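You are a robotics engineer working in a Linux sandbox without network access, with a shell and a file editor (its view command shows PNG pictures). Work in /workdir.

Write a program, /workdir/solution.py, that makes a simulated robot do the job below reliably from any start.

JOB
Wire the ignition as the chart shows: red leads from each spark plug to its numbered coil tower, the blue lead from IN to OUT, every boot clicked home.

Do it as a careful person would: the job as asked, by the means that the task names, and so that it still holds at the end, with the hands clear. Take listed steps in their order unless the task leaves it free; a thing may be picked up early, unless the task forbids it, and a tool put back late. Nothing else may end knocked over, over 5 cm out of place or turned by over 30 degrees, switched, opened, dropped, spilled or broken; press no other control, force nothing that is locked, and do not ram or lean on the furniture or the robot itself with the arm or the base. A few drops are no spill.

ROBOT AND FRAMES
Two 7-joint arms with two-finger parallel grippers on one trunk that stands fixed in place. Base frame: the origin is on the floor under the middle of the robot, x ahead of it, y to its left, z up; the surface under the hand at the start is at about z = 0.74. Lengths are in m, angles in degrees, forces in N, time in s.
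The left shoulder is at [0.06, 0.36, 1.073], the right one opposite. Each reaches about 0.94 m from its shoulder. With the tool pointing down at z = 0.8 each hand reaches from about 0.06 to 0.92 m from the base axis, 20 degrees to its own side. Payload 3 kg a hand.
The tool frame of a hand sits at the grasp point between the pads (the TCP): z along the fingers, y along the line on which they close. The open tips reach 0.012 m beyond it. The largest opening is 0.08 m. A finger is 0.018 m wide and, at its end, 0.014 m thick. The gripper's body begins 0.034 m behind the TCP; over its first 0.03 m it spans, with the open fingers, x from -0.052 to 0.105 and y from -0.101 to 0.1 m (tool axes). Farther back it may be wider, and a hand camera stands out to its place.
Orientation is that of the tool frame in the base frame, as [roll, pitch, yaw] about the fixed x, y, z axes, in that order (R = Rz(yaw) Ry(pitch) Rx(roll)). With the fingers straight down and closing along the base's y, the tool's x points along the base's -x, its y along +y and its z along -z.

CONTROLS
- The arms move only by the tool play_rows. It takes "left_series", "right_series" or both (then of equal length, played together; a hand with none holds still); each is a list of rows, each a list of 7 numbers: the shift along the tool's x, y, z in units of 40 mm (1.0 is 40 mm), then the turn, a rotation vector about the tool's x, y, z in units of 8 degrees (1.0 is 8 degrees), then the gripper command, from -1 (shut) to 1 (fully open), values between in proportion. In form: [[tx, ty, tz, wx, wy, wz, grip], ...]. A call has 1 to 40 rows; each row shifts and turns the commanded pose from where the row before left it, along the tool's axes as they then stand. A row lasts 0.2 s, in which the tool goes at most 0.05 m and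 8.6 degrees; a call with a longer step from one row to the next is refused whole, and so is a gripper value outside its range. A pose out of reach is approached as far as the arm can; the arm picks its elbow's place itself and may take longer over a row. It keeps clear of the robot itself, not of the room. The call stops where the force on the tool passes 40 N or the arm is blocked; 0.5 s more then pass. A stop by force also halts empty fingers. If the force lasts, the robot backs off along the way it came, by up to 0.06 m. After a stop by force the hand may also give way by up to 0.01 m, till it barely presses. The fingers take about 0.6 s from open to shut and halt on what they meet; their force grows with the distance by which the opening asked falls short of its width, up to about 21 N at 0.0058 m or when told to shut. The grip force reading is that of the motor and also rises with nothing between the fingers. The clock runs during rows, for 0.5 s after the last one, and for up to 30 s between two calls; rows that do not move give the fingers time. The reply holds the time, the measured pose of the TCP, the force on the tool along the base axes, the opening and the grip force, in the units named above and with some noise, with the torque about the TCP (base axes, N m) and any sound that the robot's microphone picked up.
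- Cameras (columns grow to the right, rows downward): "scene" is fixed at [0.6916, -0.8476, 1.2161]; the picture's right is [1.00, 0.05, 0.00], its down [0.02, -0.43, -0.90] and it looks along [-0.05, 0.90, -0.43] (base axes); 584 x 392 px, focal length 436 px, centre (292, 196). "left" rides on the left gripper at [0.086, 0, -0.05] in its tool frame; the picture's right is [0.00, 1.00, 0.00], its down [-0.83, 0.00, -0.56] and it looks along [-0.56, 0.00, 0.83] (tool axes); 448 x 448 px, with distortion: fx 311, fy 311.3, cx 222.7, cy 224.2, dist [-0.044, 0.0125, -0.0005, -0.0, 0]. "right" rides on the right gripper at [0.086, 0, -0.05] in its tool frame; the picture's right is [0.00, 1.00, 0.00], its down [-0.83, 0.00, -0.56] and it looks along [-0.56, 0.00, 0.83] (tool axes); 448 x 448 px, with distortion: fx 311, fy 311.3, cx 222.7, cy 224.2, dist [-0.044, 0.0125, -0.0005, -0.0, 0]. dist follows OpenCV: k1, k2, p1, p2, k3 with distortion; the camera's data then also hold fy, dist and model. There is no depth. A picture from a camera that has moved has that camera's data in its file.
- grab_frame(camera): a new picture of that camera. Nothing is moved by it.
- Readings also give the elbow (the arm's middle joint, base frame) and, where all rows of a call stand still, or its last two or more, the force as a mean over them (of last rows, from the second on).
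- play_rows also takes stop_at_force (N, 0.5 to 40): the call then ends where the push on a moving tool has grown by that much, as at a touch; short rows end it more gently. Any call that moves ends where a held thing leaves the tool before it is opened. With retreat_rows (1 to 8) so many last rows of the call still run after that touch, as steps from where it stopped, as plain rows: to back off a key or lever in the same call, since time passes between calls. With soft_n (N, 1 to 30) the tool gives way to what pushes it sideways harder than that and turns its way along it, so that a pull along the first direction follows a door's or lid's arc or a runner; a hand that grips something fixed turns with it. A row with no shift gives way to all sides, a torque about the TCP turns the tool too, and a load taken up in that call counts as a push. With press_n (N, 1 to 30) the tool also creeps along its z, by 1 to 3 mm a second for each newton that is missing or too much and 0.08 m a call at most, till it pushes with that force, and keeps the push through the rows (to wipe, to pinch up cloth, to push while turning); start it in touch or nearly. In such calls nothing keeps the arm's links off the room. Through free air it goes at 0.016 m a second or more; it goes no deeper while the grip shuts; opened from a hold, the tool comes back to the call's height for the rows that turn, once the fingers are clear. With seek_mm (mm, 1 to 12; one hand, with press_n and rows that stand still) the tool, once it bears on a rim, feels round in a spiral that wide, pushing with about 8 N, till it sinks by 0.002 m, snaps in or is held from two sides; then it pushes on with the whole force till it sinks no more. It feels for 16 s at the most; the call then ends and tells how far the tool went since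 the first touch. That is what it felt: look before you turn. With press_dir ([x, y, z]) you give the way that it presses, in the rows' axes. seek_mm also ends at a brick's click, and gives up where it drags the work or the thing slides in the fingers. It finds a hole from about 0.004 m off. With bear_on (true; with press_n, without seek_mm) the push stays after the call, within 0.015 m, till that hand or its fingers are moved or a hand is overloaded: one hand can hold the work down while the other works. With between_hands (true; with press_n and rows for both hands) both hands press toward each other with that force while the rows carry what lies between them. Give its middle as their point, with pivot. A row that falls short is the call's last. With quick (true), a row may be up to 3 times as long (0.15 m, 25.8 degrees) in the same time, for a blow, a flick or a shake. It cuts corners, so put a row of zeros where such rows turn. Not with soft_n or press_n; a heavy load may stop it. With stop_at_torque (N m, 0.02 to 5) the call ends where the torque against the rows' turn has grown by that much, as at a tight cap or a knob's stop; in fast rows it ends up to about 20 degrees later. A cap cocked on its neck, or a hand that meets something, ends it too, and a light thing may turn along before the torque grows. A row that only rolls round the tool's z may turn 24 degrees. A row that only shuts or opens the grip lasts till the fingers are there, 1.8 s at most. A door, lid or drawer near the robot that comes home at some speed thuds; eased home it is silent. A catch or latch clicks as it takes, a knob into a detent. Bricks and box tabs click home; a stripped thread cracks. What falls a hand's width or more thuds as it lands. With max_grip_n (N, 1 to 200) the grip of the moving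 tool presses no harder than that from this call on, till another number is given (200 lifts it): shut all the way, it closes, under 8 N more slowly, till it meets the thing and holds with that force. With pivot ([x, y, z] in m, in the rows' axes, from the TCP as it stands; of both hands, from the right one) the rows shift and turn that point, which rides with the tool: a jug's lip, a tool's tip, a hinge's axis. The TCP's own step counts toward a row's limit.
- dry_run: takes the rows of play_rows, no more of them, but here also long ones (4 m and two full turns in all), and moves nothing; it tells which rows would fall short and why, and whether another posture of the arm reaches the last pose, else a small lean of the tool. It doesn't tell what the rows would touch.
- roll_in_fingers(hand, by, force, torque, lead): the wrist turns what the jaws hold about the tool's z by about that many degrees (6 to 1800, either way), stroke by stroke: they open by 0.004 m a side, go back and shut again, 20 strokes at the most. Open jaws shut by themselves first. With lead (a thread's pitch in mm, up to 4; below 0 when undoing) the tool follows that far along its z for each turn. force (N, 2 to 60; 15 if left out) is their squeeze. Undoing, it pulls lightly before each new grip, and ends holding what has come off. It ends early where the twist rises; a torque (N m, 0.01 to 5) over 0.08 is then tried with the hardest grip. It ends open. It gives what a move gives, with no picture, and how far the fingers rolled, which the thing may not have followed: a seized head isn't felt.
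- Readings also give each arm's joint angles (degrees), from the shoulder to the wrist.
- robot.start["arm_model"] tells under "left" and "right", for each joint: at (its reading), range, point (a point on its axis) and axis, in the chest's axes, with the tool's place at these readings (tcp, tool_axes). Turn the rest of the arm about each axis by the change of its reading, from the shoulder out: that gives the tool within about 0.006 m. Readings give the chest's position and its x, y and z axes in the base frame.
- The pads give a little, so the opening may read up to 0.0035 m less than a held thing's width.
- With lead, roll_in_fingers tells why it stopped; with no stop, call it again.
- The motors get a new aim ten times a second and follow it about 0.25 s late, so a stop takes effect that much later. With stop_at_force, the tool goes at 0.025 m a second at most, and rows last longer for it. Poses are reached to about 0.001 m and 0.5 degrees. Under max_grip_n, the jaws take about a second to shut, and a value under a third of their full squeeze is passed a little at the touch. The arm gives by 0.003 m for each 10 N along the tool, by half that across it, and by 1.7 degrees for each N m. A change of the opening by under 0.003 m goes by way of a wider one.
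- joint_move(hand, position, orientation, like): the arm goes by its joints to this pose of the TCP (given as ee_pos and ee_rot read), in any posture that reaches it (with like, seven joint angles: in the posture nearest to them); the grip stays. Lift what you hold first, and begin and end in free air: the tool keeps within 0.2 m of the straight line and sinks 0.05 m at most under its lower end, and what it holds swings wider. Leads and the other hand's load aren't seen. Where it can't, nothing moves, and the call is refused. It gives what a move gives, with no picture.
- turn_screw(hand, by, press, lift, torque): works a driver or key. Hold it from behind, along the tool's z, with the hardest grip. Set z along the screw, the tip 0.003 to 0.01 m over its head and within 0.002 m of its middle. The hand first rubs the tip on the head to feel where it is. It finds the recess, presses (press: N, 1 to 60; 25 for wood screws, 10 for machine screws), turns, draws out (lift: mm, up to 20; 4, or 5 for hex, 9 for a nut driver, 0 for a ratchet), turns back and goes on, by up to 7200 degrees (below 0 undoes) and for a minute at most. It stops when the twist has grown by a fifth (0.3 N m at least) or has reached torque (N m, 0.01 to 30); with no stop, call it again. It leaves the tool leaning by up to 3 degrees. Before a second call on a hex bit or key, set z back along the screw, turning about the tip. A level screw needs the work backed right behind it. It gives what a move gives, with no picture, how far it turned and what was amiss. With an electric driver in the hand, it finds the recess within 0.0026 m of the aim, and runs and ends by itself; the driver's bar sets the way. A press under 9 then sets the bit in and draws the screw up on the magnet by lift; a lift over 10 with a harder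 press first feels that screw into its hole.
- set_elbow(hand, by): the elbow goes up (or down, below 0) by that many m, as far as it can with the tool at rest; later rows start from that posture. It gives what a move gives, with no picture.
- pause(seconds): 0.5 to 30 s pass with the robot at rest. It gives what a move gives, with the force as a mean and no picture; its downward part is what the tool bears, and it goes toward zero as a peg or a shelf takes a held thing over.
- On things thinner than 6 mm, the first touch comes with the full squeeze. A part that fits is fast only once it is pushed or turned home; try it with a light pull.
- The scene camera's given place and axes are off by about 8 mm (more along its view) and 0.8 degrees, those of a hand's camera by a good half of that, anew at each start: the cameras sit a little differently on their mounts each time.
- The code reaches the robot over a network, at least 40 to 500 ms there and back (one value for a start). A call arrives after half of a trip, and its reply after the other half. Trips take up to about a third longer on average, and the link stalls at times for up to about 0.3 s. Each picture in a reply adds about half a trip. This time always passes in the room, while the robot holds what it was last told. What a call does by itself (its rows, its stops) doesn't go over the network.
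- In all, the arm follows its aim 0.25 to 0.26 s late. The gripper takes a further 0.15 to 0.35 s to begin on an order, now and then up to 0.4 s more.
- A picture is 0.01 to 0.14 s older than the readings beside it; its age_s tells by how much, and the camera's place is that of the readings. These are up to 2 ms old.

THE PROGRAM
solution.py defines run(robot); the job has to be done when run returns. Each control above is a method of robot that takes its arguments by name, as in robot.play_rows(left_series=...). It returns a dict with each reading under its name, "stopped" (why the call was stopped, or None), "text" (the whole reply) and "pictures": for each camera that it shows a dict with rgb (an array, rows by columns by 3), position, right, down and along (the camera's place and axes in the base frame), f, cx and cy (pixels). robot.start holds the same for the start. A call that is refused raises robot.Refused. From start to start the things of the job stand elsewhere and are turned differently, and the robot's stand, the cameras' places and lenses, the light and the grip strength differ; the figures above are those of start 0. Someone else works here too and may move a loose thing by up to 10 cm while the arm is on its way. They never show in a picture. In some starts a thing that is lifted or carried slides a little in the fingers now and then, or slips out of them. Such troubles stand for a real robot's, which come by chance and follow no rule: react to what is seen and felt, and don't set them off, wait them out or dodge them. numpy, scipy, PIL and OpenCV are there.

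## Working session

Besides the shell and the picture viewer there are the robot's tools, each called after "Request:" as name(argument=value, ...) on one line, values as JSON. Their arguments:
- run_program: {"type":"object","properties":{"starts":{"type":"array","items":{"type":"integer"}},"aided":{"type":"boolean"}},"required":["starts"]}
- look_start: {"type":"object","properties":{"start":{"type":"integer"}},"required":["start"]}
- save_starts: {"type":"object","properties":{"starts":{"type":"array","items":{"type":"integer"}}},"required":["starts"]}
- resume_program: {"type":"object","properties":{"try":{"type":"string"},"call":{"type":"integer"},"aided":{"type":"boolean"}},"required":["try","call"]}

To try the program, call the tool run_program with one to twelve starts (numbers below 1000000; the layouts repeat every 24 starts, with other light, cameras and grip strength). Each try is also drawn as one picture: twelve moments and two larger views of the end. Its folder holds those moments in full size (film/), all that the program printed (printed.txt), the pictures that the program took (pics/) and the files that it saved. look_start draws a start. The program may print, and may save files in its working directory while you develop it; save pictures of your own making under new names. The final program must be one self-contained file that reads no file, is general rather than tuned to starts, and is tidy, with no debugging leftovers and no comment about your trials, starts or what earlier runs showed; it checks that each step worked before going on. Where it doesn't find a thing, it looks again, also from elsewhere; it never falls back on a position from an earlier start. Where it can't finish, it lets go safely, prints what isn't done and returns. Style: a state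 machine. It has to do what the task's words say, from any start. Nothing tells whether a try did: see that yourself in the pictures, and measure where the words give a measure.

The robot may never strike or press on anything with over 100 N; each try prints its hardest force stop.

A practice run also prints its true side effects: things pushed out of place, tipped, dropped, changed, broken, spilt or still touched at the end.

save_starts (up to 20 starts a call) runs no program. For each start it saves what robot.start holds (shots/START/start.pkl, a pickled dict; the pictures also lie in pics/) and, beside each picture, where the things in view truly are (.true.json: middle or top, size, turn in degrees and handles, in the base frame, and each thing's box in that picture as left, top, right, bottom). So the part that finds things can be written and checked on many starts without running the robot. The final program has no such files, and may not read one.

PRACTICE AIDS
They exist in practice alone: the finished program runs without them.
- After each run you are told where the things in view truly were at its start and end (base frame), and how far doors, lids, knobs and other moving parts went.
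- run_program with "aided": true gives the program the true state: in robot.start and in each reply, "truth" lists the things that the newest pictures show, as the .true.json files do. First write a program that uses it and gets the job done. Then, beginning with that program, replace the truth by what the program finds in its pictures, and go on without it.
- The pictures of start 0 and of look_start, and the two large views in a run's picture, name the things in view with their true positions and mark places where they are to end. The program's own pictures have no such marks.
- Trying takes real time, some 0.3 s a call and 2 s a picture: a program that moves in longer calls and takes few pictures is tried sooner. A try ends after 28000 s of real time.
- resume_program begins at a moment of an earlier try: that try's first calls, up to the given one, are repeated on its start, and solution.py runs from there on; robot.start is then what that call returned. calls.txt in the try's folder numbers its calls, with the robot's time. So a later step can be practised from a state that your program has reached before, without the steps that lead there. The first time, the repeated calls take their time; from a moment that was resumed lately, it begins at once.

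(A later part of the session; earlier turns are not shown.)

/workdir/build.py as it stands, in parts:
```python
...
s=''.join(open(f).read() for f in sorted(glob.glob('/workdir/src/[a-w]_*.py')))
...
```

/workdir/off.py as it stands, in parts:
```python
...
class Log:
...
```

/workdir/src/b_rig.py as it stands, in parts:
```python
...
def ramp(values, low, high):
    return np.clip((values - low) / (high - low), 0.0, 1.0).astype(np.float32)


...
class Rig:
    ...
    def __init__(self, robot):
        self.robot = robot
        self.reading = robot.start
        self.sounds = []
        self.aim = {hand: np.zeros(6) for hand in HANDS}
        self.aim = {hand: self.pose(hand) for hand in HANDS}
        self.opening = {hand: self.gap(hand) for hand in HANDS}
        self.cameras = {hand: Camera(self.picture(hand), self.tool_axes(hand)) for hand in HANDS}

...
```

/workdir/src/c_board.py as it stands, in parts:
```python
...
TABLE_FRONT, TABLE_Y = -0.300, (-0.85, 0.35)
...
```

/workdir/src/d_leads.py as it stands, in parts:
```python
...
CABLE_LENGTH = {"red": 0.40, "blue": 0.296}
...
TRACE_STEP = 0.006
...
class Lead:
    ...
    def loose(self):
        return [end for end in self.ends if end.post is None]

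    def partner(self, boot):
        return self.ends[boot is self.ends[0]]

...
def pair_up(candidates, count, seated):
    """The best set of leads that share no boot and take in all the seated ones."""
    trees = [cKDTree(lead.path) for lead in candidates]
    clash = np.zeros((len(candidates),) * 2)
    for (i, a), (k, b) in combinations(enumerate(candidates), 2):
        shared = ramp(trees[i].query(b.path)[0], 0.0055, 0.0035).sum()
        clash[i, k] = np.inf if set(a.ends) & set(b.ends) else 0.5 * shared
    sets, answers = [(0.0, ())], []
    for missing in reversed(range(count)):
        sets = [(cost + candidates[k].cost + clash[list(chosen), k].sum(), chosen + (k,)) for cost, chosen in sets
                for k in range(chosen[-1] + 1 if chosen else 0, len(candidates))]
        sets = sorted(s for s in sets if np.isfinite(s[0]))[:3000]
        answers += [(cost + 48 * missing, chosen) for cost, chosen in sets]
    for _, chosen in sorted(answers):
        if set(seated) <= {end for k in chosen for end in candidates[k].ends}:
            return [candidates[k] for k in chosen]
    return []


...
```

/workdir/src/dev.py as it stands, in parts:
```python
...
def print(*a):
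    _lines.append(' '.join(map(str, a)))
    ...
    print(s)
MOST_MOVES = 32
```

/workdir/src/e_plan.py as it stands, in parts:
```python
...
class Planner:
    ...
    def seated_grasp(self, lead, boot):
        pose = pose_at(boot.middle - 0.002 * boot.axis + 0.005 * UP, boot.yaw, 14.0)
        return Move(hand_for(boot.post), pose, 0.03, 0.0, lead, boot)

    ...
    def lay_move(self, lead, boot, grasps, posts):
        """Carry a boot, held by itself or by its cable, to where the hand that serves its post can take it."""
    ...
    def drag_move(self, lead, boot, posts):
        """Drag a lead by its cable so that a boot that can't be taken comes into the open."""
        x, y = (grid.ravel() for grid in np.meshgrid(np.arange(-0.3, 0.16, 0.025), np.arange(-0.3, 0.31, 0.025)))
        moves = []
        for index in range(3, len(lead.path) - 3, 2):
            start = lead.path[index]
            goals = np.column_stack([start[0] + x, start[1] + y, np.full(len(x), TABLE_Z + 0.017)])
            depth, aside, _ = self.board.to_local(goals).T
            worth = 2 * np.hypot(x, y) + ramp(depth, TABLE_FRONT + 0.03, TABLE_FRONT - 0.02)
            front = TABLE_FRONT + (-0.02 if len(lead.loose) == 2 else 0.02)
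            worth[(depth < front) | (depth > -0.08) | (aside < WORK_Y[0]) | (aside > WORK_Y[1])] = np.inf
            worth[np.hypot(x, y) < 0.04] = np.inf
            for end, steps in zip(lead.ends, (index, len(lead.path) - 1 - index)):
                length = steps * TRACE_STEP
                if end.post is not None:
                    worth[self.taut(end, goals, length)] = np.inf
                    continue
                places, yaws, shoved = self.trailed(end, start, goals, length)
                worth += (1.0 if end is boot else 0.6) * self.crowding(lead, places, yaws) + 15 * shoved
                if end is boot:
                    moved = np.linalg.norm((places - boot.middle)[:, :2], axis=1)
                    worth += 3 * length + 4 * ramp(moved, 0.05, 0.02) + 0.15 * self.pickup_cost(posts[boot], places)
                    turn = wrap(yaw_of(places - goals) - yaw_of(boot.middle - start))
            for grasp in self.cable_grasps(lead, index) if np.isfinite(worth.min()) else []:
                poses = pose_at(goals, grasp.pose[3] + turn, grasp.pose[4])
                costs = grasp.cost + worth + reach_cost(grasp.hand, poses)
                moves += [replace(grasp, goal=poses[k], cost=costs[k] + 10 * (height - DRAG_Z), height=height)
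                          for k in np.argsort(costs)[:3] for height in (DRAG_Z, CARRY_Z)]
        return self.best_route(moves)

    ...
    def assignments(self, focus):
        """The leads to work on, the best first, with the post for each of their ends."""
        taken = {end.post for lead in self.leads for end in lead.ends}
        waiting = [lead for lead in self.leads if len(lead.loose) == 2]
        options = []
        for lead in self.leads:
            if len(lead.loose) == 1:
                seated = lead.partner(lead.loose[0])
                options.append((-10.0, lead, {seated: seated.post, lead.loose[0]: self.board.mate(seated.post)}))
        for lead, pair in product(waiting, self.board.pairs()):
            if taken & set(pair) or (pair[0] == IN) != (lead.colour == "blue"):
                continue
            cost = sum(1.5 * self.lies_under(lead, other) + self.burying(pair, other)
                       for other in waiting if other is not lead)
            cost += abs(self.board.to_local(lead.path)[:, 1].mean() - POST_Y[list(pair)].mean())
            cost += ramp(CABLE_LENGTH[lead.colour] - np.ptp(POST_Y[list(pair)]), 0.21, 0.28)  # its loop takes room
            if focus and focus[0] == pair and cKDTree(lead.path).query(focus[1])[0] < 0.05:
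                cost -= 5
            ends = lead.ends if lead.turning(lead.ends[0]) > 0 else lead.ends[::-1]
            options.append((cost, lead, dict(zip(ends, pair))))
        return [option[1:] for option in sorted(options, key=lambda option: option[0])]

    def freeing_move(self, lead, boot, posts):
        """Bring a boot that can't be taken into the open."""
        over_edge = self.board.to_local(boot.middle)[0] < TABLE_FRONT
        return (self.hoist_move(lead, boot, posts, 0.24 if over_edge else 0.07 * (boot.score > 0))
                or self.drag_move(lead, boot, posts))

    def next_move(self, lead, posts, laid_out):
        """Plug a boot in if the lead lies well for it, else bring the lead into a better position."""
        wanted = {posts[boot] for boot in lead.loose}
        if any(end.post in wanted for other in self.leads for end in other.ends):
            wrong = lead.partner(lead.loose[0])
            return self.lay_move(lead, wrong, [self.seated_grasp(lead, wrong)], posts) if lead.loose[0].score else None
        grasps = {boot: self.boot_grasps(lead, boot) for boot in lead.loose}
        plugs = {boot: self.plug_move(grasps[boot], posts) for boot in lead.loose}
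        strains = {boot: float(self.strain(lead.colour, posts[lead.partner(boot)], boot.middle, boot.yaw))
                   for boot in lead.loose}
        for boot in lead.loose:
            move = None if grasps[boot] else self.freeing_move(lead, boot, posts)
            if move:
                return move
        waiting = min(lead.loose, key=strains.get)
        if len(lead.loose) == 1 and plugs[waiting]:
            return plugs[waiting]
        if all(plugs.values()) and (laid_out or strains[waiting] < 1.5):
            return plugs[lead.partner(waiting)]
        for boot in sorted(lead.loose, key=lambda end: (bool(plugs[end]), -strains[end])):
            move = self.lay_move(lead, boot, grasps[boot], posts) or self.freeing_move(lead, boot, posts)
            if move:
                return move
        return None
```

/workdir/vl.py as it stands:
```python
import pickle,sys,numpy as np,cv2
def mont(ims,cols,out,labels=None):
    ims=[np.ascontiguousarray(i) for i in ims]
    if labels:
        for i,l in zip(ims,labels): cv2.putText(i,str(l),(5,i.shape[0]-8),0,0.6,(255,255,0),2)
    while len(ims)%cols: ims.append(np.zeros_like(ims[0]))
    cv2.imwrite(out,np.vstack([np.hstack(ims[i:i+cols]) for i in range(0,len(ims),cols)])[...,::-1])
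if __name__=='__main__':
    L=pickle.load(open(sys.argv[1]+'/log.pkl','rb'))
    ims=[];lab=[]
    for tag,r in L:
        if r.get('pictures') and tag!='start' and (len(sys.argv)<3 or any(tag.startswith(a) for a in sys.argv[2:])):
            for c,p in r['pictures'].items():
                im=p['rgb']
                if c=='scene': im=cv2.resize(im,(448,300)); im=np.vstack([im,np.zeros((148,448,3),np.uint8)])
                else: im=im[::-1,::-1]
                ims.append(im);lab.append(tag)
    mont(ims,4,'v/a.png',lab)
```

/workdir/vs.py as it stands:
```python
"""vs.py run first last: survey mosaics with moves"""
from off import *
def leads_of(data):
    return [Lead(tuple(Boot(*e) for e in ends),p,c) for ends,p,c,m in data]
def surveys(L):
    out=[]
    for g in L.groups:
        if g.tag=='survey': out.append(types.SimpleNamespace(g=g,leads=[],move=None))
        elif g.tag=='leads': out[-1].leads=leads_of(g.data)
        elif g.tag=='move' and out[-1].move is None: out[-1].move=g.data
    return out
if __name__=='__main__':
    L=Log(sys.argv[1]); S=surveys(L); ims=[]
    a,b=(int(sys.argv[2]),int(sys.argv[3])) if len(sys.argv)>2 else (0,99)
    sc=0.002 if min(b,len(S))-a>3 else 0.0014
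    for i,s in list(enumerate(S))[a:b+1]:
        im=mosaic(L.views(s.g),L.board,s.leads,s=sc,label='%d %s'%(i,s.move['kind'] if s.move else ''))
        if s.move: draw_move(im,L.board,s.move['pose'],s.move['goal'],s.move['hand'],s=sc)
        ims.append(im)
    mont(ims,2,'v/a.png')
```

View /workdir/v/a.png

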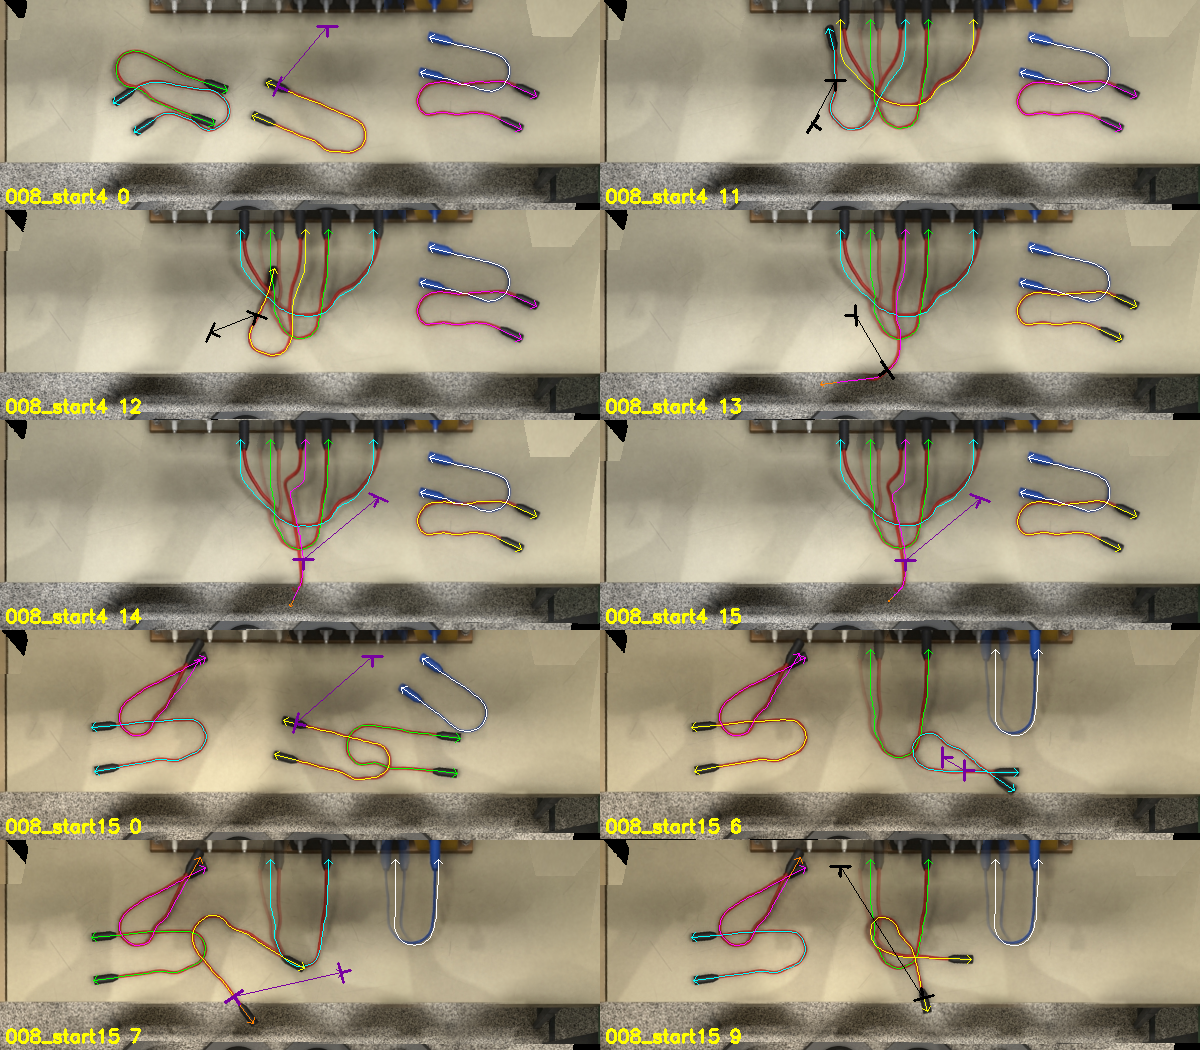

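Request:
run_program(starts=[0,4,8,15], aided=true)

```text
start 0: the program ran to its end; ended at 1688 s after 876 calls; force stops 1, the hardest at 42 N; side effects: ig lead4 a on the floor; ig lead4 b on the floor; picture: runs/010_start0/film.png
truly, at the start (base frame, m): red lead middle [0.638, 0.23, 0.748]; black lead boot middle [0.579, 0.347, 0.749], turned 11.0 degrees; black lead boot middle [0.673, 0.351, 0.75], turned 3.0 degrees; red lead middle [0.56, -0.119, 0.744]; black lead boot middle [0.579, 0.005, 0.749], turned -26.0 degrees; black lead boot middle [0.644, -0.026, 0.749], turned -25.0 degrees; red lead middle [0.656, -0.255, 0.744]; black lead boot middle [0.647, -0.377, 0.749], turned -171.0 degrees; black lead boot middle [0.718, -0.366, 0.749], turned -171.0 degrees; red lead middle [0.668, 0.18, 0.744]; black lead boot middle [0.68, 0.056, 0.749], turned -158.0 degrees; black lead boot middle [0.746, 0.084, 0.749], turned -157.0 degrees; blue lead middle [0.754, -0.362, 0.751]; blue lead boot middle [0.708, -0.275, 0.749], turned 10.0 degrees; blue lead boot middle [0.779, -0.263, 0.749], turned 10.0 degrees
truly, at the end (base frame, m): red lead middle [0.631, -0.148, 0.747]; black lead boot middle [0.723, -0.233, 0.75], turned 75.0 degrees; black lead boot middle [0.75, -0.172, 0.749], turned 50.0 degrees; red lead middle [0.622, -0.042, 0.763]; black lead boot middle [0.788, 0.026, 0.795], turned -90.0 degrees; black lead boot middle [0.597, -0.217, 0.75], turned -170.0 degrees; red lead middle [0.659, -0.115, 0.761]; black lead boot middle [0.788, -0.179, 0.795], turned -90.0 degrees; black lead boot middle [0.739, 0.009, 0.752], turned -64.0 degrees; red lead middle [0.62, -0.232, 0.004]; black lead boot middle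 [0.512, -0.287, 0.009], turned 137.0 degrees; black lead boot middle [0.554, -0.339, 0.009], turned 130.0 degrees; blue lead middle [0.696, -0.259, 0.791]; blue lead boot middle [0.788, -0.224, 0.795], turned -90.0 degrees; blue lead boot middle [0.788, -0.309, 0.795], turned -90.0 degrees
END filled [3, 7, 8, 9] clicked [3, 7, 8, 9] moves 32 real 1662 cpu 348

start 4: the program ran to its end; ended at 20 s after 13 calls; force stops 0; side effects: none; picture: runs/010_start4/film.png
truly, at the start (base frame, m): red lead middle [0.645, 0.239, 0.744]; black lead boot middle [0.6, 0.327, 0.749], turned 35.0 degrees; black lead boot middle [0.659, 0.368, 0.749], turned 35.0 degrees; red lead middle [0.598, -0.035, 0.744]; black lead boot middle [0.612, 0.089, 0.749], turned -23.0 degrees; black lead boot middle [0.678, 0.061, 0.749], turned -23.0 degrees; red lead middle [0.655, -0.304, 0.745]; black lead boot middle [0.603, -0.404, 0.749], turned 155.0 degrees; black lead boot middle [0.668, -0.435, 0.749], turned 155.0 degrees; red lead middle [0.693, 0.306, 0.748]; black lead boot middle [0.611, 0.21, 0.749], turned 159.0 degrees; black lead boot middle [0.679, 0.184, 0.749], turned 159.0 degrees; blue lead middle [0.711, -0.347, 0.744]; blue lead boot middle [0.7, -0.247, 0.749], turned -14.0 degrees; blue lead boot middle [0.77, -0.265, 0.749], turned -14.0 degrees
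truly, at the end (base frame, m): red lead middle [0.645, 0.239, 0.744]; black lead boot middle [0.6, 0.327, 0.749], turned 35.0 degrees; black lead boot middle [0.659, 0.368, 0.749], turned 35.0 degrees; red lead middle [0.598, -0.035, 0.744]; black lead boot middle [0.612, 0.089, 0.749], turned -23.0 degrees; black lead boot middle [0.678, 0.061, 0.749], turned -23.0 degrees; red lead middle [0.655, -0.304, 0.745]; black lead boot middle [0.603, -0.404, 0.749], turned 155.0 degrees; black lead boot middle [0.668, -0.435, 0.749], turned 155.0 degrees; red lead middle [0.693, 0.306, 0.748]; black lead boot middle [0.611, 0.21, 0.749], turned 159.0 degrees; black lead boot middle [0.679, 0.184, 0.749], turned 159.0 degrees; blue lead middle [0.711, -0.347, 0.744]; blue lead boot middle [0.7, -0.247, 0.749], turned -14.0 degrees; blue lead boot middle [0.77, -0.265, 0.749], turned -14.0 degrees
_both({hand: route}, **options)
           ~~~~~~~~~~~~~~^^^^^^^^^^^^^^^^^^^^^^^^^^
  File "solution.py", line 215, in move_both
    stopped = self.note(self.robot.play_rows(**series, **options))["stopped"]
                        ~~~~~~~~~~~~~~~~~~~~^^^^^^^^^^^^^^^^^^^^^
  File "solution.py", line 1499, in g
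    rep = f(**k); s._add(name, k, rep); return rep
           ~~~~~~~~~~~~^^
Refused: 1.0025 is not a number from -1 to 1

 ~~~~~~~~~~~~^^
Refused: 1.0025 is not a number from -1 to 1
 real 20 cpu 1

start 8: the program ran to its end; ended at 4 s after 4 calls; force stops 0; side effects: none; picture: runs/010_start8/film.png
truly, at the start (base frame, m): red lead middle [0.642, 0.257, 0.744]; black lead boot middle [0.586, 0.363, 0.749], turned 17.0 degrees; black lead boot middle [0.655, 0.385, 0.749], turned 17.0 degrees; red lead middle [0.677, -0.109, 0.751]; black lead boot middle [0.661, -0.034, 0.749], turned 34.0 degrees; black lead boot middle [0.721, 0.006, 0.749], turned 33.0 degrees; red lead middle [0.662, -0.206, 0.744]; black lead boot middle [0.576, -0.296, 0.749], turned 153.0 degrees; black lead boot middle [0.64, -0.329, 0.749], turned 153.0 degrees; red lead middle [0.717, 0.298, 0.744]; black lead boot middle [0.689, 0.177, 0.749], turned -176.0 degrees; black lead boot middle [0.761, 0.181, 0.749], turned -176.0 degrees; blue lead middle [0.694, -0.274, 0.744]; blue lead boot middle [0.679, -0.175, 0.749], turned -12.0 degrees; blue lead boot middle [0.749, -0.189, 0.749], turned -12.0 degrees
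truly, at the end (base frame, m): red lead middle [0.642, 0.257, 0.744]; black lead boot middle [0.586, 0.363, 0.749], turned 17.0 degrees; black lead boot middle [0.655, 0.385, 0.749], turned 17.0 degrees; red lead middle [0.677, -0.109, 0.751]; black lead boot middle [0.661, -0.034, 0.749], turned 34.0 degrees; black lead boot middle [0.721, 0.006, 0.749], turned 33.0 degrees; red lead middle [0.662, -0.206, 0.744]; black lead boot middle [0.576, -0.296, 0.749], turned 153.0 degrees; black lead boot middle [0.64, -0.329, 0.749], turned 153.0 degrees; red lead middle [0.717, 0.298, 0.744]; black lead boot middle [0.689, 0.177, 0.749], turned -176.0 degrees; black lead boot middle [0.761, 0.181, 0.749], turned -176.0 degrees; blue lead middle [0.694, -0.274, 0.744]; blue lead boot middle [0.679, -0.175, 0.749], turned -12.0 degrees; blue lead boot middle [0.749, -0.189, 0.749], turned -12.0 degrees
 route}, **options)
           ~~~~~~~~~~~~~~^^^^^^^^^^^^^^^^^^^^^^^^^^
  File "solution.py", line 215, in move_both
    stopped = self.note(self.robot.play_rows(**series, **options))["stopped"]
                        ~~~~~~~~~~~~~~~~~~~~^^^^^^^^^^^^^^^^^^^^^
  File "solution.py", line 1499, in g
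    rep = f(**k); s._add(name, k, rep); return rep
           ~~~~~~~~~~~~^^
Refused: 1.0099999999999998 is not a number from -1 to 1

~^^
Refused: 1.0099999999999998 is not a number from -1 to 1
 real 4 cpu 0

start 15: the program ran to its end; ended at 19 s after 13 calls; force stops 0; side effects: none; picture: runs/010_start15/film.png
truly, at the start (base frame, m): red lead middle [0.63, 0.238, 0.744]; black lead boot middle [0.573, 0.353, 0.749], turned 10.0 degrees; black lead boot middle [0.657, 0.359, 0.749], turned 6.0 degrees; red lead middle [0.601, -0.131, 0.746]; black lead boot middle [0.596, -0.006, 0.749], turned -14.0 degrees; black lead boot middle [0.665, -0.024, 0.749], turned -14.0 degrees; red lead middle [0.617, -0.209, 0.746]; black lead boot middle [0.567, -0.324, 0.749], turned 174.0 degrees; black lead boot middle [0.639, -0.331, 0.749], turned 173.0 degrees; red lead middle [0.709, 0.26, 0.749]; black lead boot middle [0.792, 0.177, 0.766], turned -122.0 degrees; black lead boot middle [0.785, 0.176, 0.749], turned -153.0 degrees; blue lead middle [0.698, -0.354, 0.744]; blue lead boot middle [0.723, -0.256, 0.749], turned -35.0 degrees; blue lead boot middle [0.781, -0.298, 0.749], turned -35.0 degrees
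truly, at the end (base frame, m): red lead middle [0.63, 0.238, 0.744]; black lead boot middle [0.573, 0.353, 0.749], turned 10.0 degrees; black lead boot middle [0.657, 0.359, 0.749], turned 6.0 degrees; red lead middle [0.601, -0.131, 0.746]; black lead boot middle [0.596, -0.006, 0.749], turned -14.0 degrees; black lead boot middle [0.665, -0.024, 0.749], turned -14.0 degrees; red lead middle [0.617, -0.209, 0.746]; black lead boot middle [0.567, -0.324, 0.749], turned 174.0 degrees; black lead boot middle [0.639, -0.331, 0.749], turned 173.0 degrees; red lead middle [0.709, 0.26, 0.749]; black lead boot middle [0.792, 0.177, 0.766], turned -122.0 degrees; black lead boot middle [0.785, 0.176, 0.749], turned -153.0 degrees; blue lead middle [0.698, -0.354, 0.744]; blue lead boot middle [0.723, -0.256, 0.749], turned -35.0 degrees; blue lead boot middle [0.781, -0.298, 0.749], turned -35.0 degrees
_both({hand: route}, **options)
           ~~~~~~~~~~~~~~^^^^^^^^^^^^^^^^^^^^^^^^^^
  File "solution.py", line 215, in move_both
    stopped = self.note(self.robot.play_rows(**series, **options))["stopped"]
                        ~~~~~~~~~~~~~~~~~~~~^^^^^^^^^^^^^^^^^^^^^
  File "solution.py", line 1499, in g
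    rep = f(**k); s._add(name, k, rep); return rep
           ~~~~~~~~~~~~^^
Refused: 1.0025 is not a number from -1 to 1

 ~~~~~~~~~~~~^^
Refused: 1.0025 is not a number from -1 to 1
 real 20 cpu 0
```

```bash
cd /workdir && sed -i 's/self.opening = {hand: self.gap(hand) for hand in HANDS}/self.opening = dict.fromkeys(HANDS, 0.08)/' src/b_rig.py && grep -v -E 'heard \[\]|^  (hover|down)' runs/010_start0/say.txt | cut -c1-140 | head -120; python vs.py 010_start0 0 15
```

```text
S0 t=40 #32 r[0.97,0.94]c12 r[1.01,0.94]c15 r[0.92,0.91]c15 r[0.98,0.69]c18 b[0.89,0.81]c16
> right blue drag (0.757 -0.416 0.753 y-3 t0) op20 c2.4 -> (0.507 -0.541 0.757 y-47 t0)
  gap 0.005 2.4 [0.4 0.8 0.5]
  laid True [1. 0. 0.]
S1 t=90 #56 r[0.97,0.94]c13 r[1.01,0.93]c14 r[0.95,0.92]c15 r[0.96,0.91]c18 b[0.93,0.89]c10
> right blue lay (0.596 -0.430 0.755 y36 t13) op36 c0.5 -> (0.665 -0.115 0.756 y45 t13)
  gap 0.0176 20.8 [1.  0.5 0.6]
  laid True [-1. -0.  0.]
S2 t=137 #80 r[0.98,0.94]c12 r[1.02,0.95]c14 r[0.96,0.93]c15 r[0.96,0.94]c18 b[0.98,0.90]c10
> right blue PLUG8 (0.664 -0.131 0.756 y46 t23) op36 c0.5 -> (0.796 -0.224 0.795 y0 t23)
  gap 0.0174 21.2 [-1.3  0.7  0.4]
  inspect 0.78 seen-held [-1.7 -0.9] -6 | true-seen [-0.2  0.1  0.3] 1
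  pre [ 0.3 -0.4 -0.7  0.1  0.   0. ]
  pre [ 0.2 -0.4  0.2  0.1  0.   0. ]
  in -0.4 [-0.7  0.8 -0.1] ['snap']
  heard ['snap']
S3 t=198 #110 r[0.96,0.94]c12 r[1.01,0.94]c14 r[0.95,0.92]c15 r[0.94,0.88]c19 b[P8,0.99]c9
> right blue PLUG9 (0.603 -0.398 0.755 y-93 t13) op36 c0.0 -> (0.796 -0.309 0.795 y0 t13)
  gap 0.0177 21.1 [-0.3  0.4  0.1]
  inspect 0.80 seen-held [-1.2  0.4] 0 | true-seen [0.4 0.1 0.3] 0
  pre [-0.3 -0.   0.1 -0.1  0.   0.1]
  pre [-0.3 -0.   0.1 -0.1  0.   0.1]
  in 0.3 [ 0.3 -0.3  0.2] []
  push -4.2 [-18.9   0.9   1.9] ['snap']
  heard ['snap']
S4 t=260 #140 r[0.98,0.94]c13 r[1.00,0.93]c15 r[0.97,0.93]c15 r[0.99,0.97]c19 b[P8,P9]c12
> left red lay (0.642 -0.028 0.755 y-116 t-13) op36 c0.7 -> (0.695 -0.094 0.756 y-195 t-13)
  gap 0.0175 20.5 [-0.7 -0.6 -0.1]
  laid True [ 0.  1. -0.]
S5 t=307 #164 r[0.96,0.93]c12 r[0.94,0.89]c12 r[0.96,0.92]c14 r[0.96,0.93]c19 b[P8,P9]c12
> left red PLUG3 (0.605 0.062 0.755 y48 t18) op36 c0.1 -> (0.796 0.026 0.795 y0 t18)
  gap 0.0175 21.5 [ 0.1 -0.1 -0.3]
  inspect 0.86 seen-held [-0.5  0.8] 0 | true-seen [-0.4 -0.1 -0.8] 0
  pre [-0.4 -0.3 -0.4 -0.2  0.1 -0.2]
  pre [-0.4 -0.3 -0.4 -0.2  0.1 -0.2]
  in 0.9 [-0.7  0.1  0.4] []
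  push -2.2 [-20.1   6.8   5. ] ['snap']
  heard ['snap']
S6 t=369 #194 r[0.97,0.94]c12 r[P3,0.92]c13 r[0.92,0.71]c14 r[0.98,0.96]c19 b[P8,P9]c13
> right red PLUG5 (0.705 -0.099 0.755 y-38 t13) op36 c0.0 -> (0.796 -0.089 0.795 y0 t13)
  gap 0.0169 18.7 [-0.2  0.  -0.1]
  inspect 0.92 seen-held [-1.  -0.1] 0 | true-seen [ 0.2 -0.7 -0.7] 0
  pre [ 0.6 -0.1  0.4 -0.   0.   0. ]
  pre [ 0.6 -0.1  0.4 -0.   0.   0. ]
  in 0.3 [-1.6  1.9 -1.9] []
  push -1.2 [ 0.6  1.  -0.5] ['snap']
  heard ['snap']
S7 t=427 #224 r[0.97,0.94]c12 r[P3,P5]c13 r[0.93,0.87]c14 r[0.96,0.92]c19 b[P8,P9]c13
> right red lay (0.705 -0.370 0.755 y-91 t13) op36 c0.5 -> (0.595 0.085 0.756 y90 t13)
  gap 0.0173 20.8 [-0.4 -0.1  0.9]
  laid True [-0. -0.  1.]
S8 t=476 #248 r[0.98,0.95]c12 r[P3,P5]c12 r[0.94,0.89]c13 r[0.93,0.87]c15 b[P8,P9]c12
> right red hoist (0.611 -0.211 0.752 y-49 t0) op20 c0.5 -> (0.582 -0.147 0.756 y-71 t0)
  gap 0.0057 19.4 [-0.1 -1.2  0.2]
  laid True [ 0. -0.  1.]
S9 t=521 #272 r[0.97,0.94]c13 r[P3,P5]c13 r[0.99,0.91]c13 r[0.93,0.83]c15 b[P8,P9]c12
> left red PLUG2 (0.639 0.078 0.755 y30 t13) op36 c0.0 -> (0.796 0.086 0.795 y0 t13)
  gap 0.0178 20.5 [-0.8  0.5 -1.4]
  inspect 0.87 seen-held [-0.7  0.4] 1 | true-seen [-0.2  0.4 -0.1] 1
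  pre [-0.9  0.6  0.7  0.2 -0.2  0.1]
  pre [ 0.2  0.3  0.1 -0.3 -0.1 -0.4]
  in 0.9 [-3.3  0.8 -2.7] []
  push -4.2 [-20.2   6.    1.4] ['snap']
  heard ['snap']
S10 t=581 #305 r[P2,0.96]c11 r[P3,P5]c11 r[0.96,0.94]c12 r[0.84,0.81]c15 b[P8,P9]c12
> right red PLUG7 (0.627 -0.117 0.755 y-78 t13) op36 c1.0 -> (0.796 -0.179 0.795 y0 t13)
  gap 0.0168 20.6 [-1.  -0.4 -0.3]
  inspect 0.89 seen-held [-0. -1.] 0 | true-seen [-0.4  0.5 -0.3] 0
  pre [-0.  -0.   0.3 -0.2 -0.2 -0.1]
  pre [-0.  -0.   0.3 -0.2 -0.2 -0.1]
  in 1.0 [-1.6  2.9 -1.8] []
  push -0.1 [0.6 2.2 0. ] ['snap']
  heard ['snap']
S11 t=642 #335 r[0.97,0.94]c12 r[P3,P5]c12 r[P2,P7]c13 r[0.83,0.00]c24 b[P8,P9]c13
> left red lay (0.673 0.349 0.755 y92 t8) op36 c0.6 -> (0.595 -0.135 0.755 y-75 t8)
  gap 0.0174 20.9 [-0.2  1.   0. ]
  laid True [ 0.  0. -0.]
S12 t=689 #359 r[1.01,0.97]c12 r[P3,P5]c12 r[P2,P7]c13 r[0.82,0.00]c26 b[P8,P9]c11
> left red PLUG1 (0.583 0.195 0.755 y60 t13) op36 c0.4 -> (0.796 0.146 0.795 y0 t13)
  gap 0.0172 21.1 [-0.2  0.  -0.7]
  inspect 0.90 seen-held [-0.1  0.2] 0 | true-seen [-0.1  0.2 -0.8] 0
  pre [-0.1  0.8  0.1 -0.  -0.1  0. ]
  pre [-0.1 -0.4  0.2 -0.  -0.1  0. ]
  in 0.4 [-3.5  0.8  0.3] []
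  push -4.0 [-21.7   4.9   3.7] ['snap']
  heard ['snap']
S13 t=752 #390 r[P1,0.94]c11 r[P3,P5]c12 r[P2,P7]c13 r[0.83,0.00]c24 b[P8,P9]c13
> left red hoist (0.582 0.015 0.752 y-85 t0) op20 c1.4 -> (0.595 -0.080 0.756 y-94 t0)
  gap 0.0056 20.7 [ 0.2  0.4 -0.3]
  laid True [0. 0. 0.]
S14 t=797 #414 r[P1,0.89]c10 r[P3,P5]c12 r[P7,0.00]c22 r[P2,0.83]c23 b[P8,P9]c12
> right red PLUG6 (0.610 -0.099 0.756 y97 t-23) op23 c2.6 -> (0.796 -0.134 0.795 y180 t-23)
  gap 0.017 20.9 [-0.4  0.  -0.1]
  inspect 0.85 seen-held [ 0.7 -2. ] 4 | true-seen [-1.  -0.4 -0.2] -0
  pre [ 0.1  0.5  0.3  0.3 -0.   0.1]
  pre [ 0.1  0.5  0.3  0.3 -0.   0.1]
  in 0.8 [-0.4  0.   0. ] []
  push -1.3 [-0.3 -0.5  1.5] ['snap']
  heard ['snap']
S15 t=861 #444 r[P1,P6]c11 r[P3,P5]c12 r[P2,P7]c13 r[0.62,0.00]c25 b[P8,P9]c12
> left red hoist (0.654 0.116 0.754 y-64 t14) op20 c2.2 -> (0.579 -0.077 0.758 y-73 t14)
  gap 0.0062 4.5 [-0.1  0.1 -0.1]
  laid True [0. 0. 0.]
S16 t=908 #468 r[P1,P6]c11 r[P3,P5]c13 r[P2,P7]c13 r[0.97,0.74]c14 b[P8,P9]c12
> left red drag (0.627 0.076 0.752 y-14 t0) op20 c0.9 -> (0.577 0.326 0.757 y-75 t0)
  gap 0.0061 5.7 [-0.4 -0.7  0.3]
  laid True [-0. -0.  1.]
S17 t=957 #492 r[P1,P6]c12 r[P2,P7]c12 r[P3,P5]c13 r[0.96,0.95]c14 b[P8,P9]c12
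> left red lay (0.567 0.176 0.755 y-66 t13) op36 c0.8 -> (0.595 -0.135 0.756 y-90 t13)
  gap 0.0172 21.0 [ 0.  -0.1  0.3]
  laid True [0. 1. 1.]
S18 t=1001 #516 r[P1,P6]c11 r[P2,P7]c12 r[P3,P5]c13 r[1.03,0.76]c13 b[P8,P9]c12
> left red hoist (0.642 0.096 0.752 y8 t0) op20 c1.0 -> (0.595 0.133 0.756 y70 t0)
  gap 0.0055 19.5 [ 0.5  0.  -0.3]
  laid True [0. 0. 1.]
S19 t=1043 #540 r[P1,P6]c11 r[0.94,0.67]c12 r[P2,P7]c13 r[P3,P5]c13 b[P8,P9]c12
> left red drag (0.566 -0.039 0.752 y-34 t0) op20 c1.4 -> (0.516 -0.189 0.757 y37 t0)
  gap 0.0062 5.9 [ 0.9  0.7 -0.2]
  laid True [0. 0. 1.]
  heard ['thud', 'thud']
```

View /workdir/v/a.png

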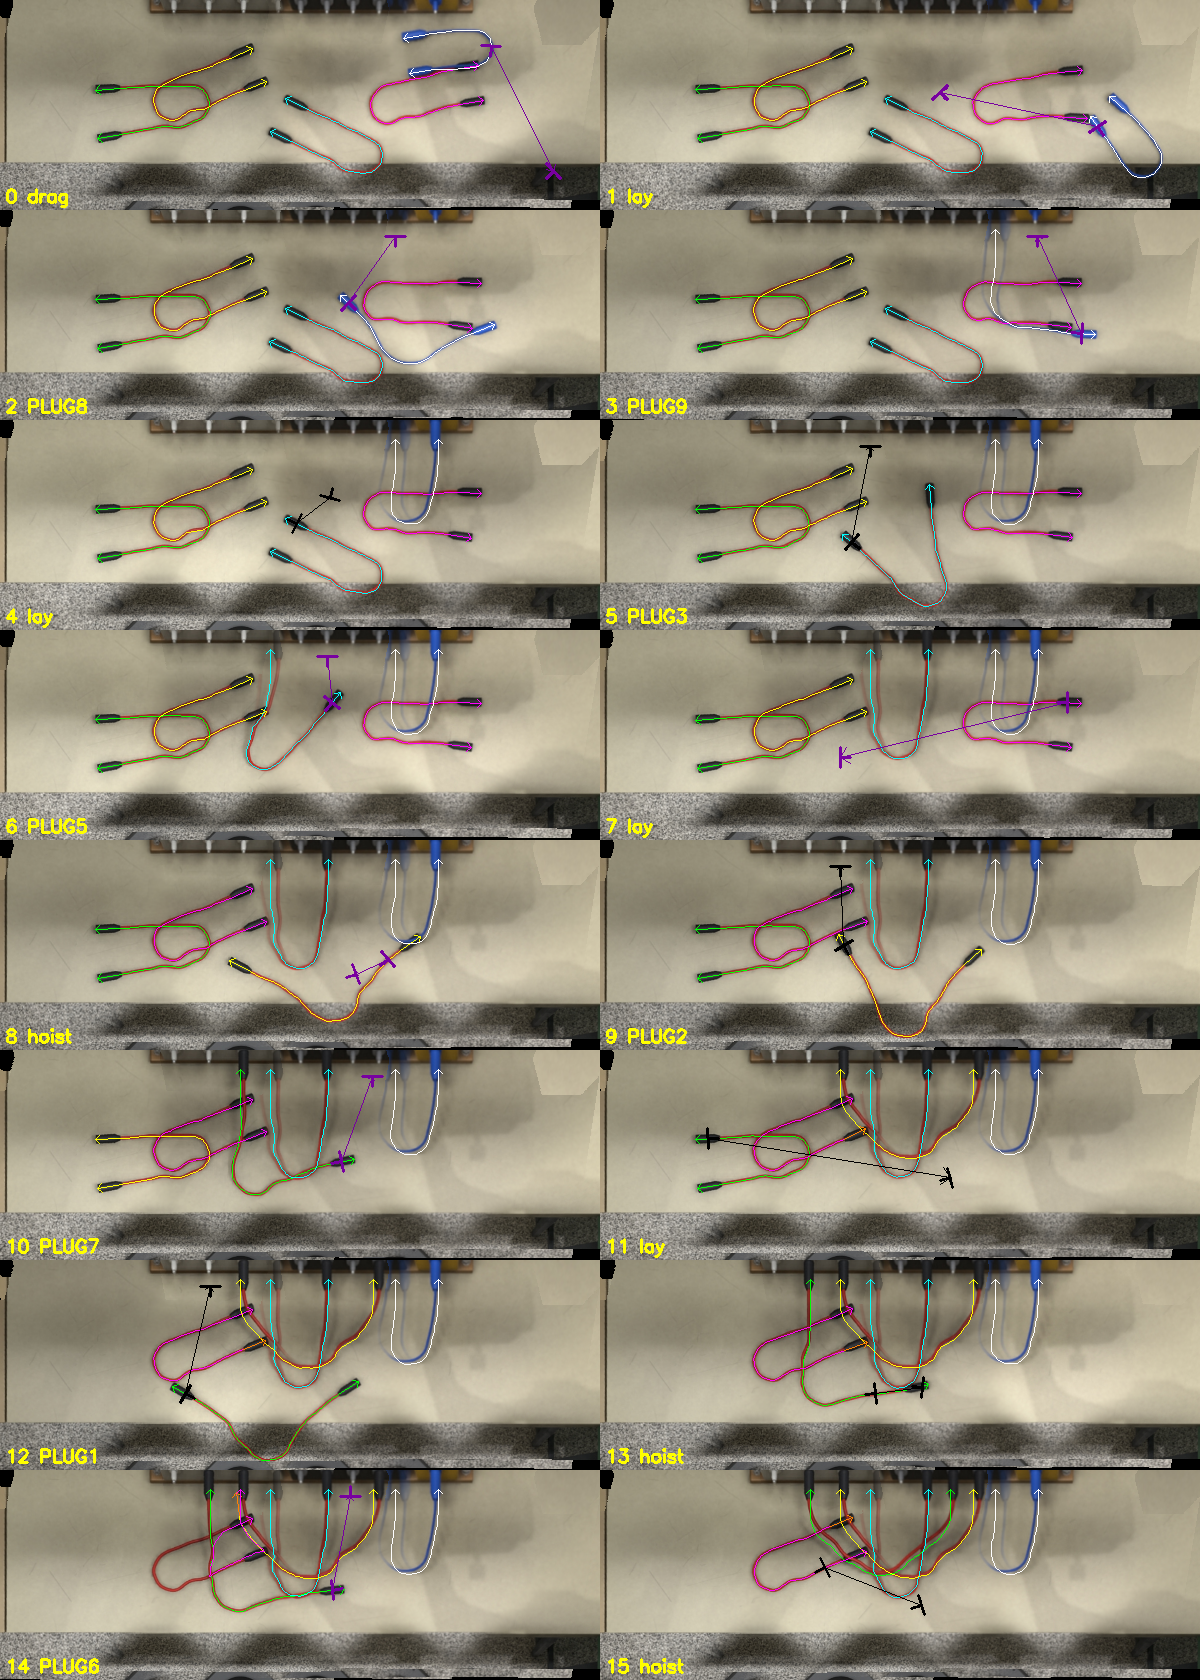

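```bash
cd /workdir && grep -v -E 'heard \[\]|^  (hover|down|gap|pre|laid True)' runs/010_start0/say.txt | cut -c1-140 | sed -n '/^S20/,/^S25/p'; python vs.py 010_start0 16 21; python - <<'EOF'
from off import *
L=Log('010_start0')
for i,(n,k,d) in enumerate(L.L):
    if n!='mark' and d.get('stopped') and '4' in d['stopped'] and 'grown' not in d['stopped']: print(i,n,d['t'],d['stopped'][:200])
EOF
```

```text
S20 t=1090 #564 r[P1,P6]c11 r[P2,P7]c14 r[P3,0.54]c17 r[P5,0.00]c20 b[P8,P9]c11
> left red RElay (0.786 0.026 0.800 y0 t14) op30 c2.8 -> (0.615 0.185 0.756 y60 t14)
  heard ['pop']
S21 t=1135 #588 r[P1,P6]c11 r[P2,0.88]c14 r[P7,0.00]c21 r[P5,0.44]c24 b[P8,P9]c12
> left red RElay (0.786 0.086 0.800 y0 t14) op30 c0.2 -> (0.615 0.105 0.756 y60 t14)
  heard ['pop', 'thud']
S22 t=1180 #612 r[P1,P6]c22 r[P5,0.00]c35 r[P7,0.00]c35 b[P8,P9]c12
> right red drag (0.691 -0.121 0.908 y-15 t0) op20 c7.9 -> (0.566 0.029 0.757 y-47 t0)
right hand, red lead: not where it was; looking again
S23 t=1207 #631 r[P1,0.79]c12 r[P6,0.48]c22 r[P5,0.00]c23 r[P7,0.00]c23 b[P8,P9]c11
> left red RElay (0.786 0.146 0.800 y0 t14) op30 c0.1 -> (0.665 0.105 0.756 y45 t14)
  heard ['pop']
S24 t=1248 #655 r[P6,0.90]c12 r[P7,0.00]c23 r[P5,0.00]c23 r[0.80,0.49]c28 b[P8,P9]c11
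> left red PLUG1 (0.667 0.105 0.755 y62 t13) op36 c0.0 -> (0.796 0.146 0.795 y0 t13)
  inspect 0.91 seen-held [-0.2 -0.2] 0 | true-seen [-0.1 -0.4  0. ] 0
  in 0.9 [-2.8 -0.9 -0.3] []
  push -2.2 [ 0.2 -0.1 -0.1] ['snap']
  heard ['snap']
S25 t=1307 #685 r[P1,P6]c11 r[P5,0.84]c14 r[P7,0.00]c24 b[P8,P9]c12
939 play_rows 1563.4 stopped in row 10 (right hand): the force on the tool passed its limit at 42 N (the readings are from after the stop); the commanded pose is now the measured one
```

View /workdir/v/a.png

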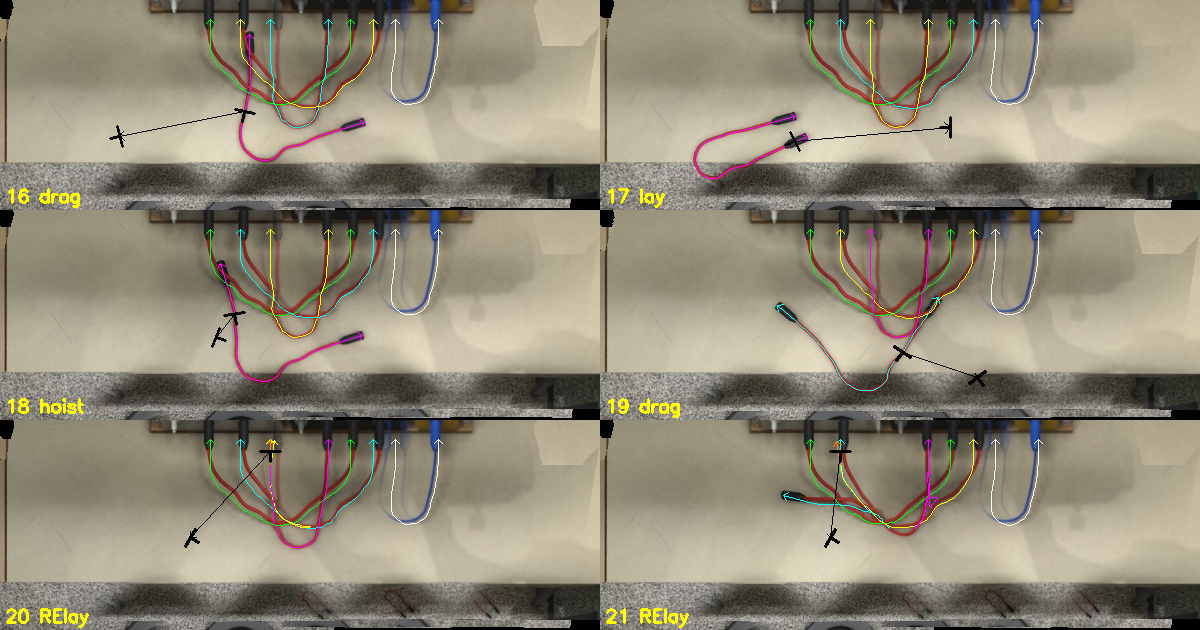

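```bash
cd /workdir && cat > ed.py <<'EOF'
def sub(f,a,b,n=1):
    f='/workdir/src/'+f; s=open(f).read(); assert s.count(a)>=1,(f,a); open(f,'w').write(s.replace(a,b) if n==0 else s.replace(a,b,n))
def between(f,a,b,new):
    f='/workdir/src/'+f; s=open(f).read(); i=s.index(a); k=s.index(b,i) if b else len(s); open(f,'w').write(s[:i]+new+s[k:])
EOF
python - <<'EOF'
from ed import *
sub('d_leads.py','48 * missing','33 * missing')
f='e_plan.py'
sub(f,'''            front = TABLE_FRONT + (-0.02 if len(lead.loose) == 2 else 0.02)
''','''            front = TABLE_FRONT + 0.02 + 0.5 * TRACE_STEP * abs(index - len(lead.path) / 2) * (len(lead.loose) - 1)
''')
sub(f,'cost += ramp(CABLE_LENGTH','cost += 4 * ramp(CABLE_LENGTH')
between(f,'        wanted = {','        grasps = {boot','''        wanted = {posts[boot] for boot in lead.loose}
        for other in self.leads:
            if wanted & {end.post for end in other.ends}:
                wrong = lead.partner(lead.loose[0])
                sure = other.loose and min(other.loose[0].score, lead.loose[0].score) > 0.75
                return self.lay_move(lead, wrong, [self.seated_grasp(lead, wrong)], posts) if sure else None
''')
sub(f,'''            move = None if grasps[boot] else self.freeing_move(lead, boot, posts)
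''','''            move = None if any(grasps.values()) or len(grasps) < 2 else self.drag_move(lead, boot, posts)
            move = None if grasps[boot] else move or self.freeing_move(lead, boot, posts)
''')
EOF
sed -i 's/^MOST_MOVES = 32/MOST_MOVES = 26/' src/dev.py; python build.py
```

```text
1544 lines
```

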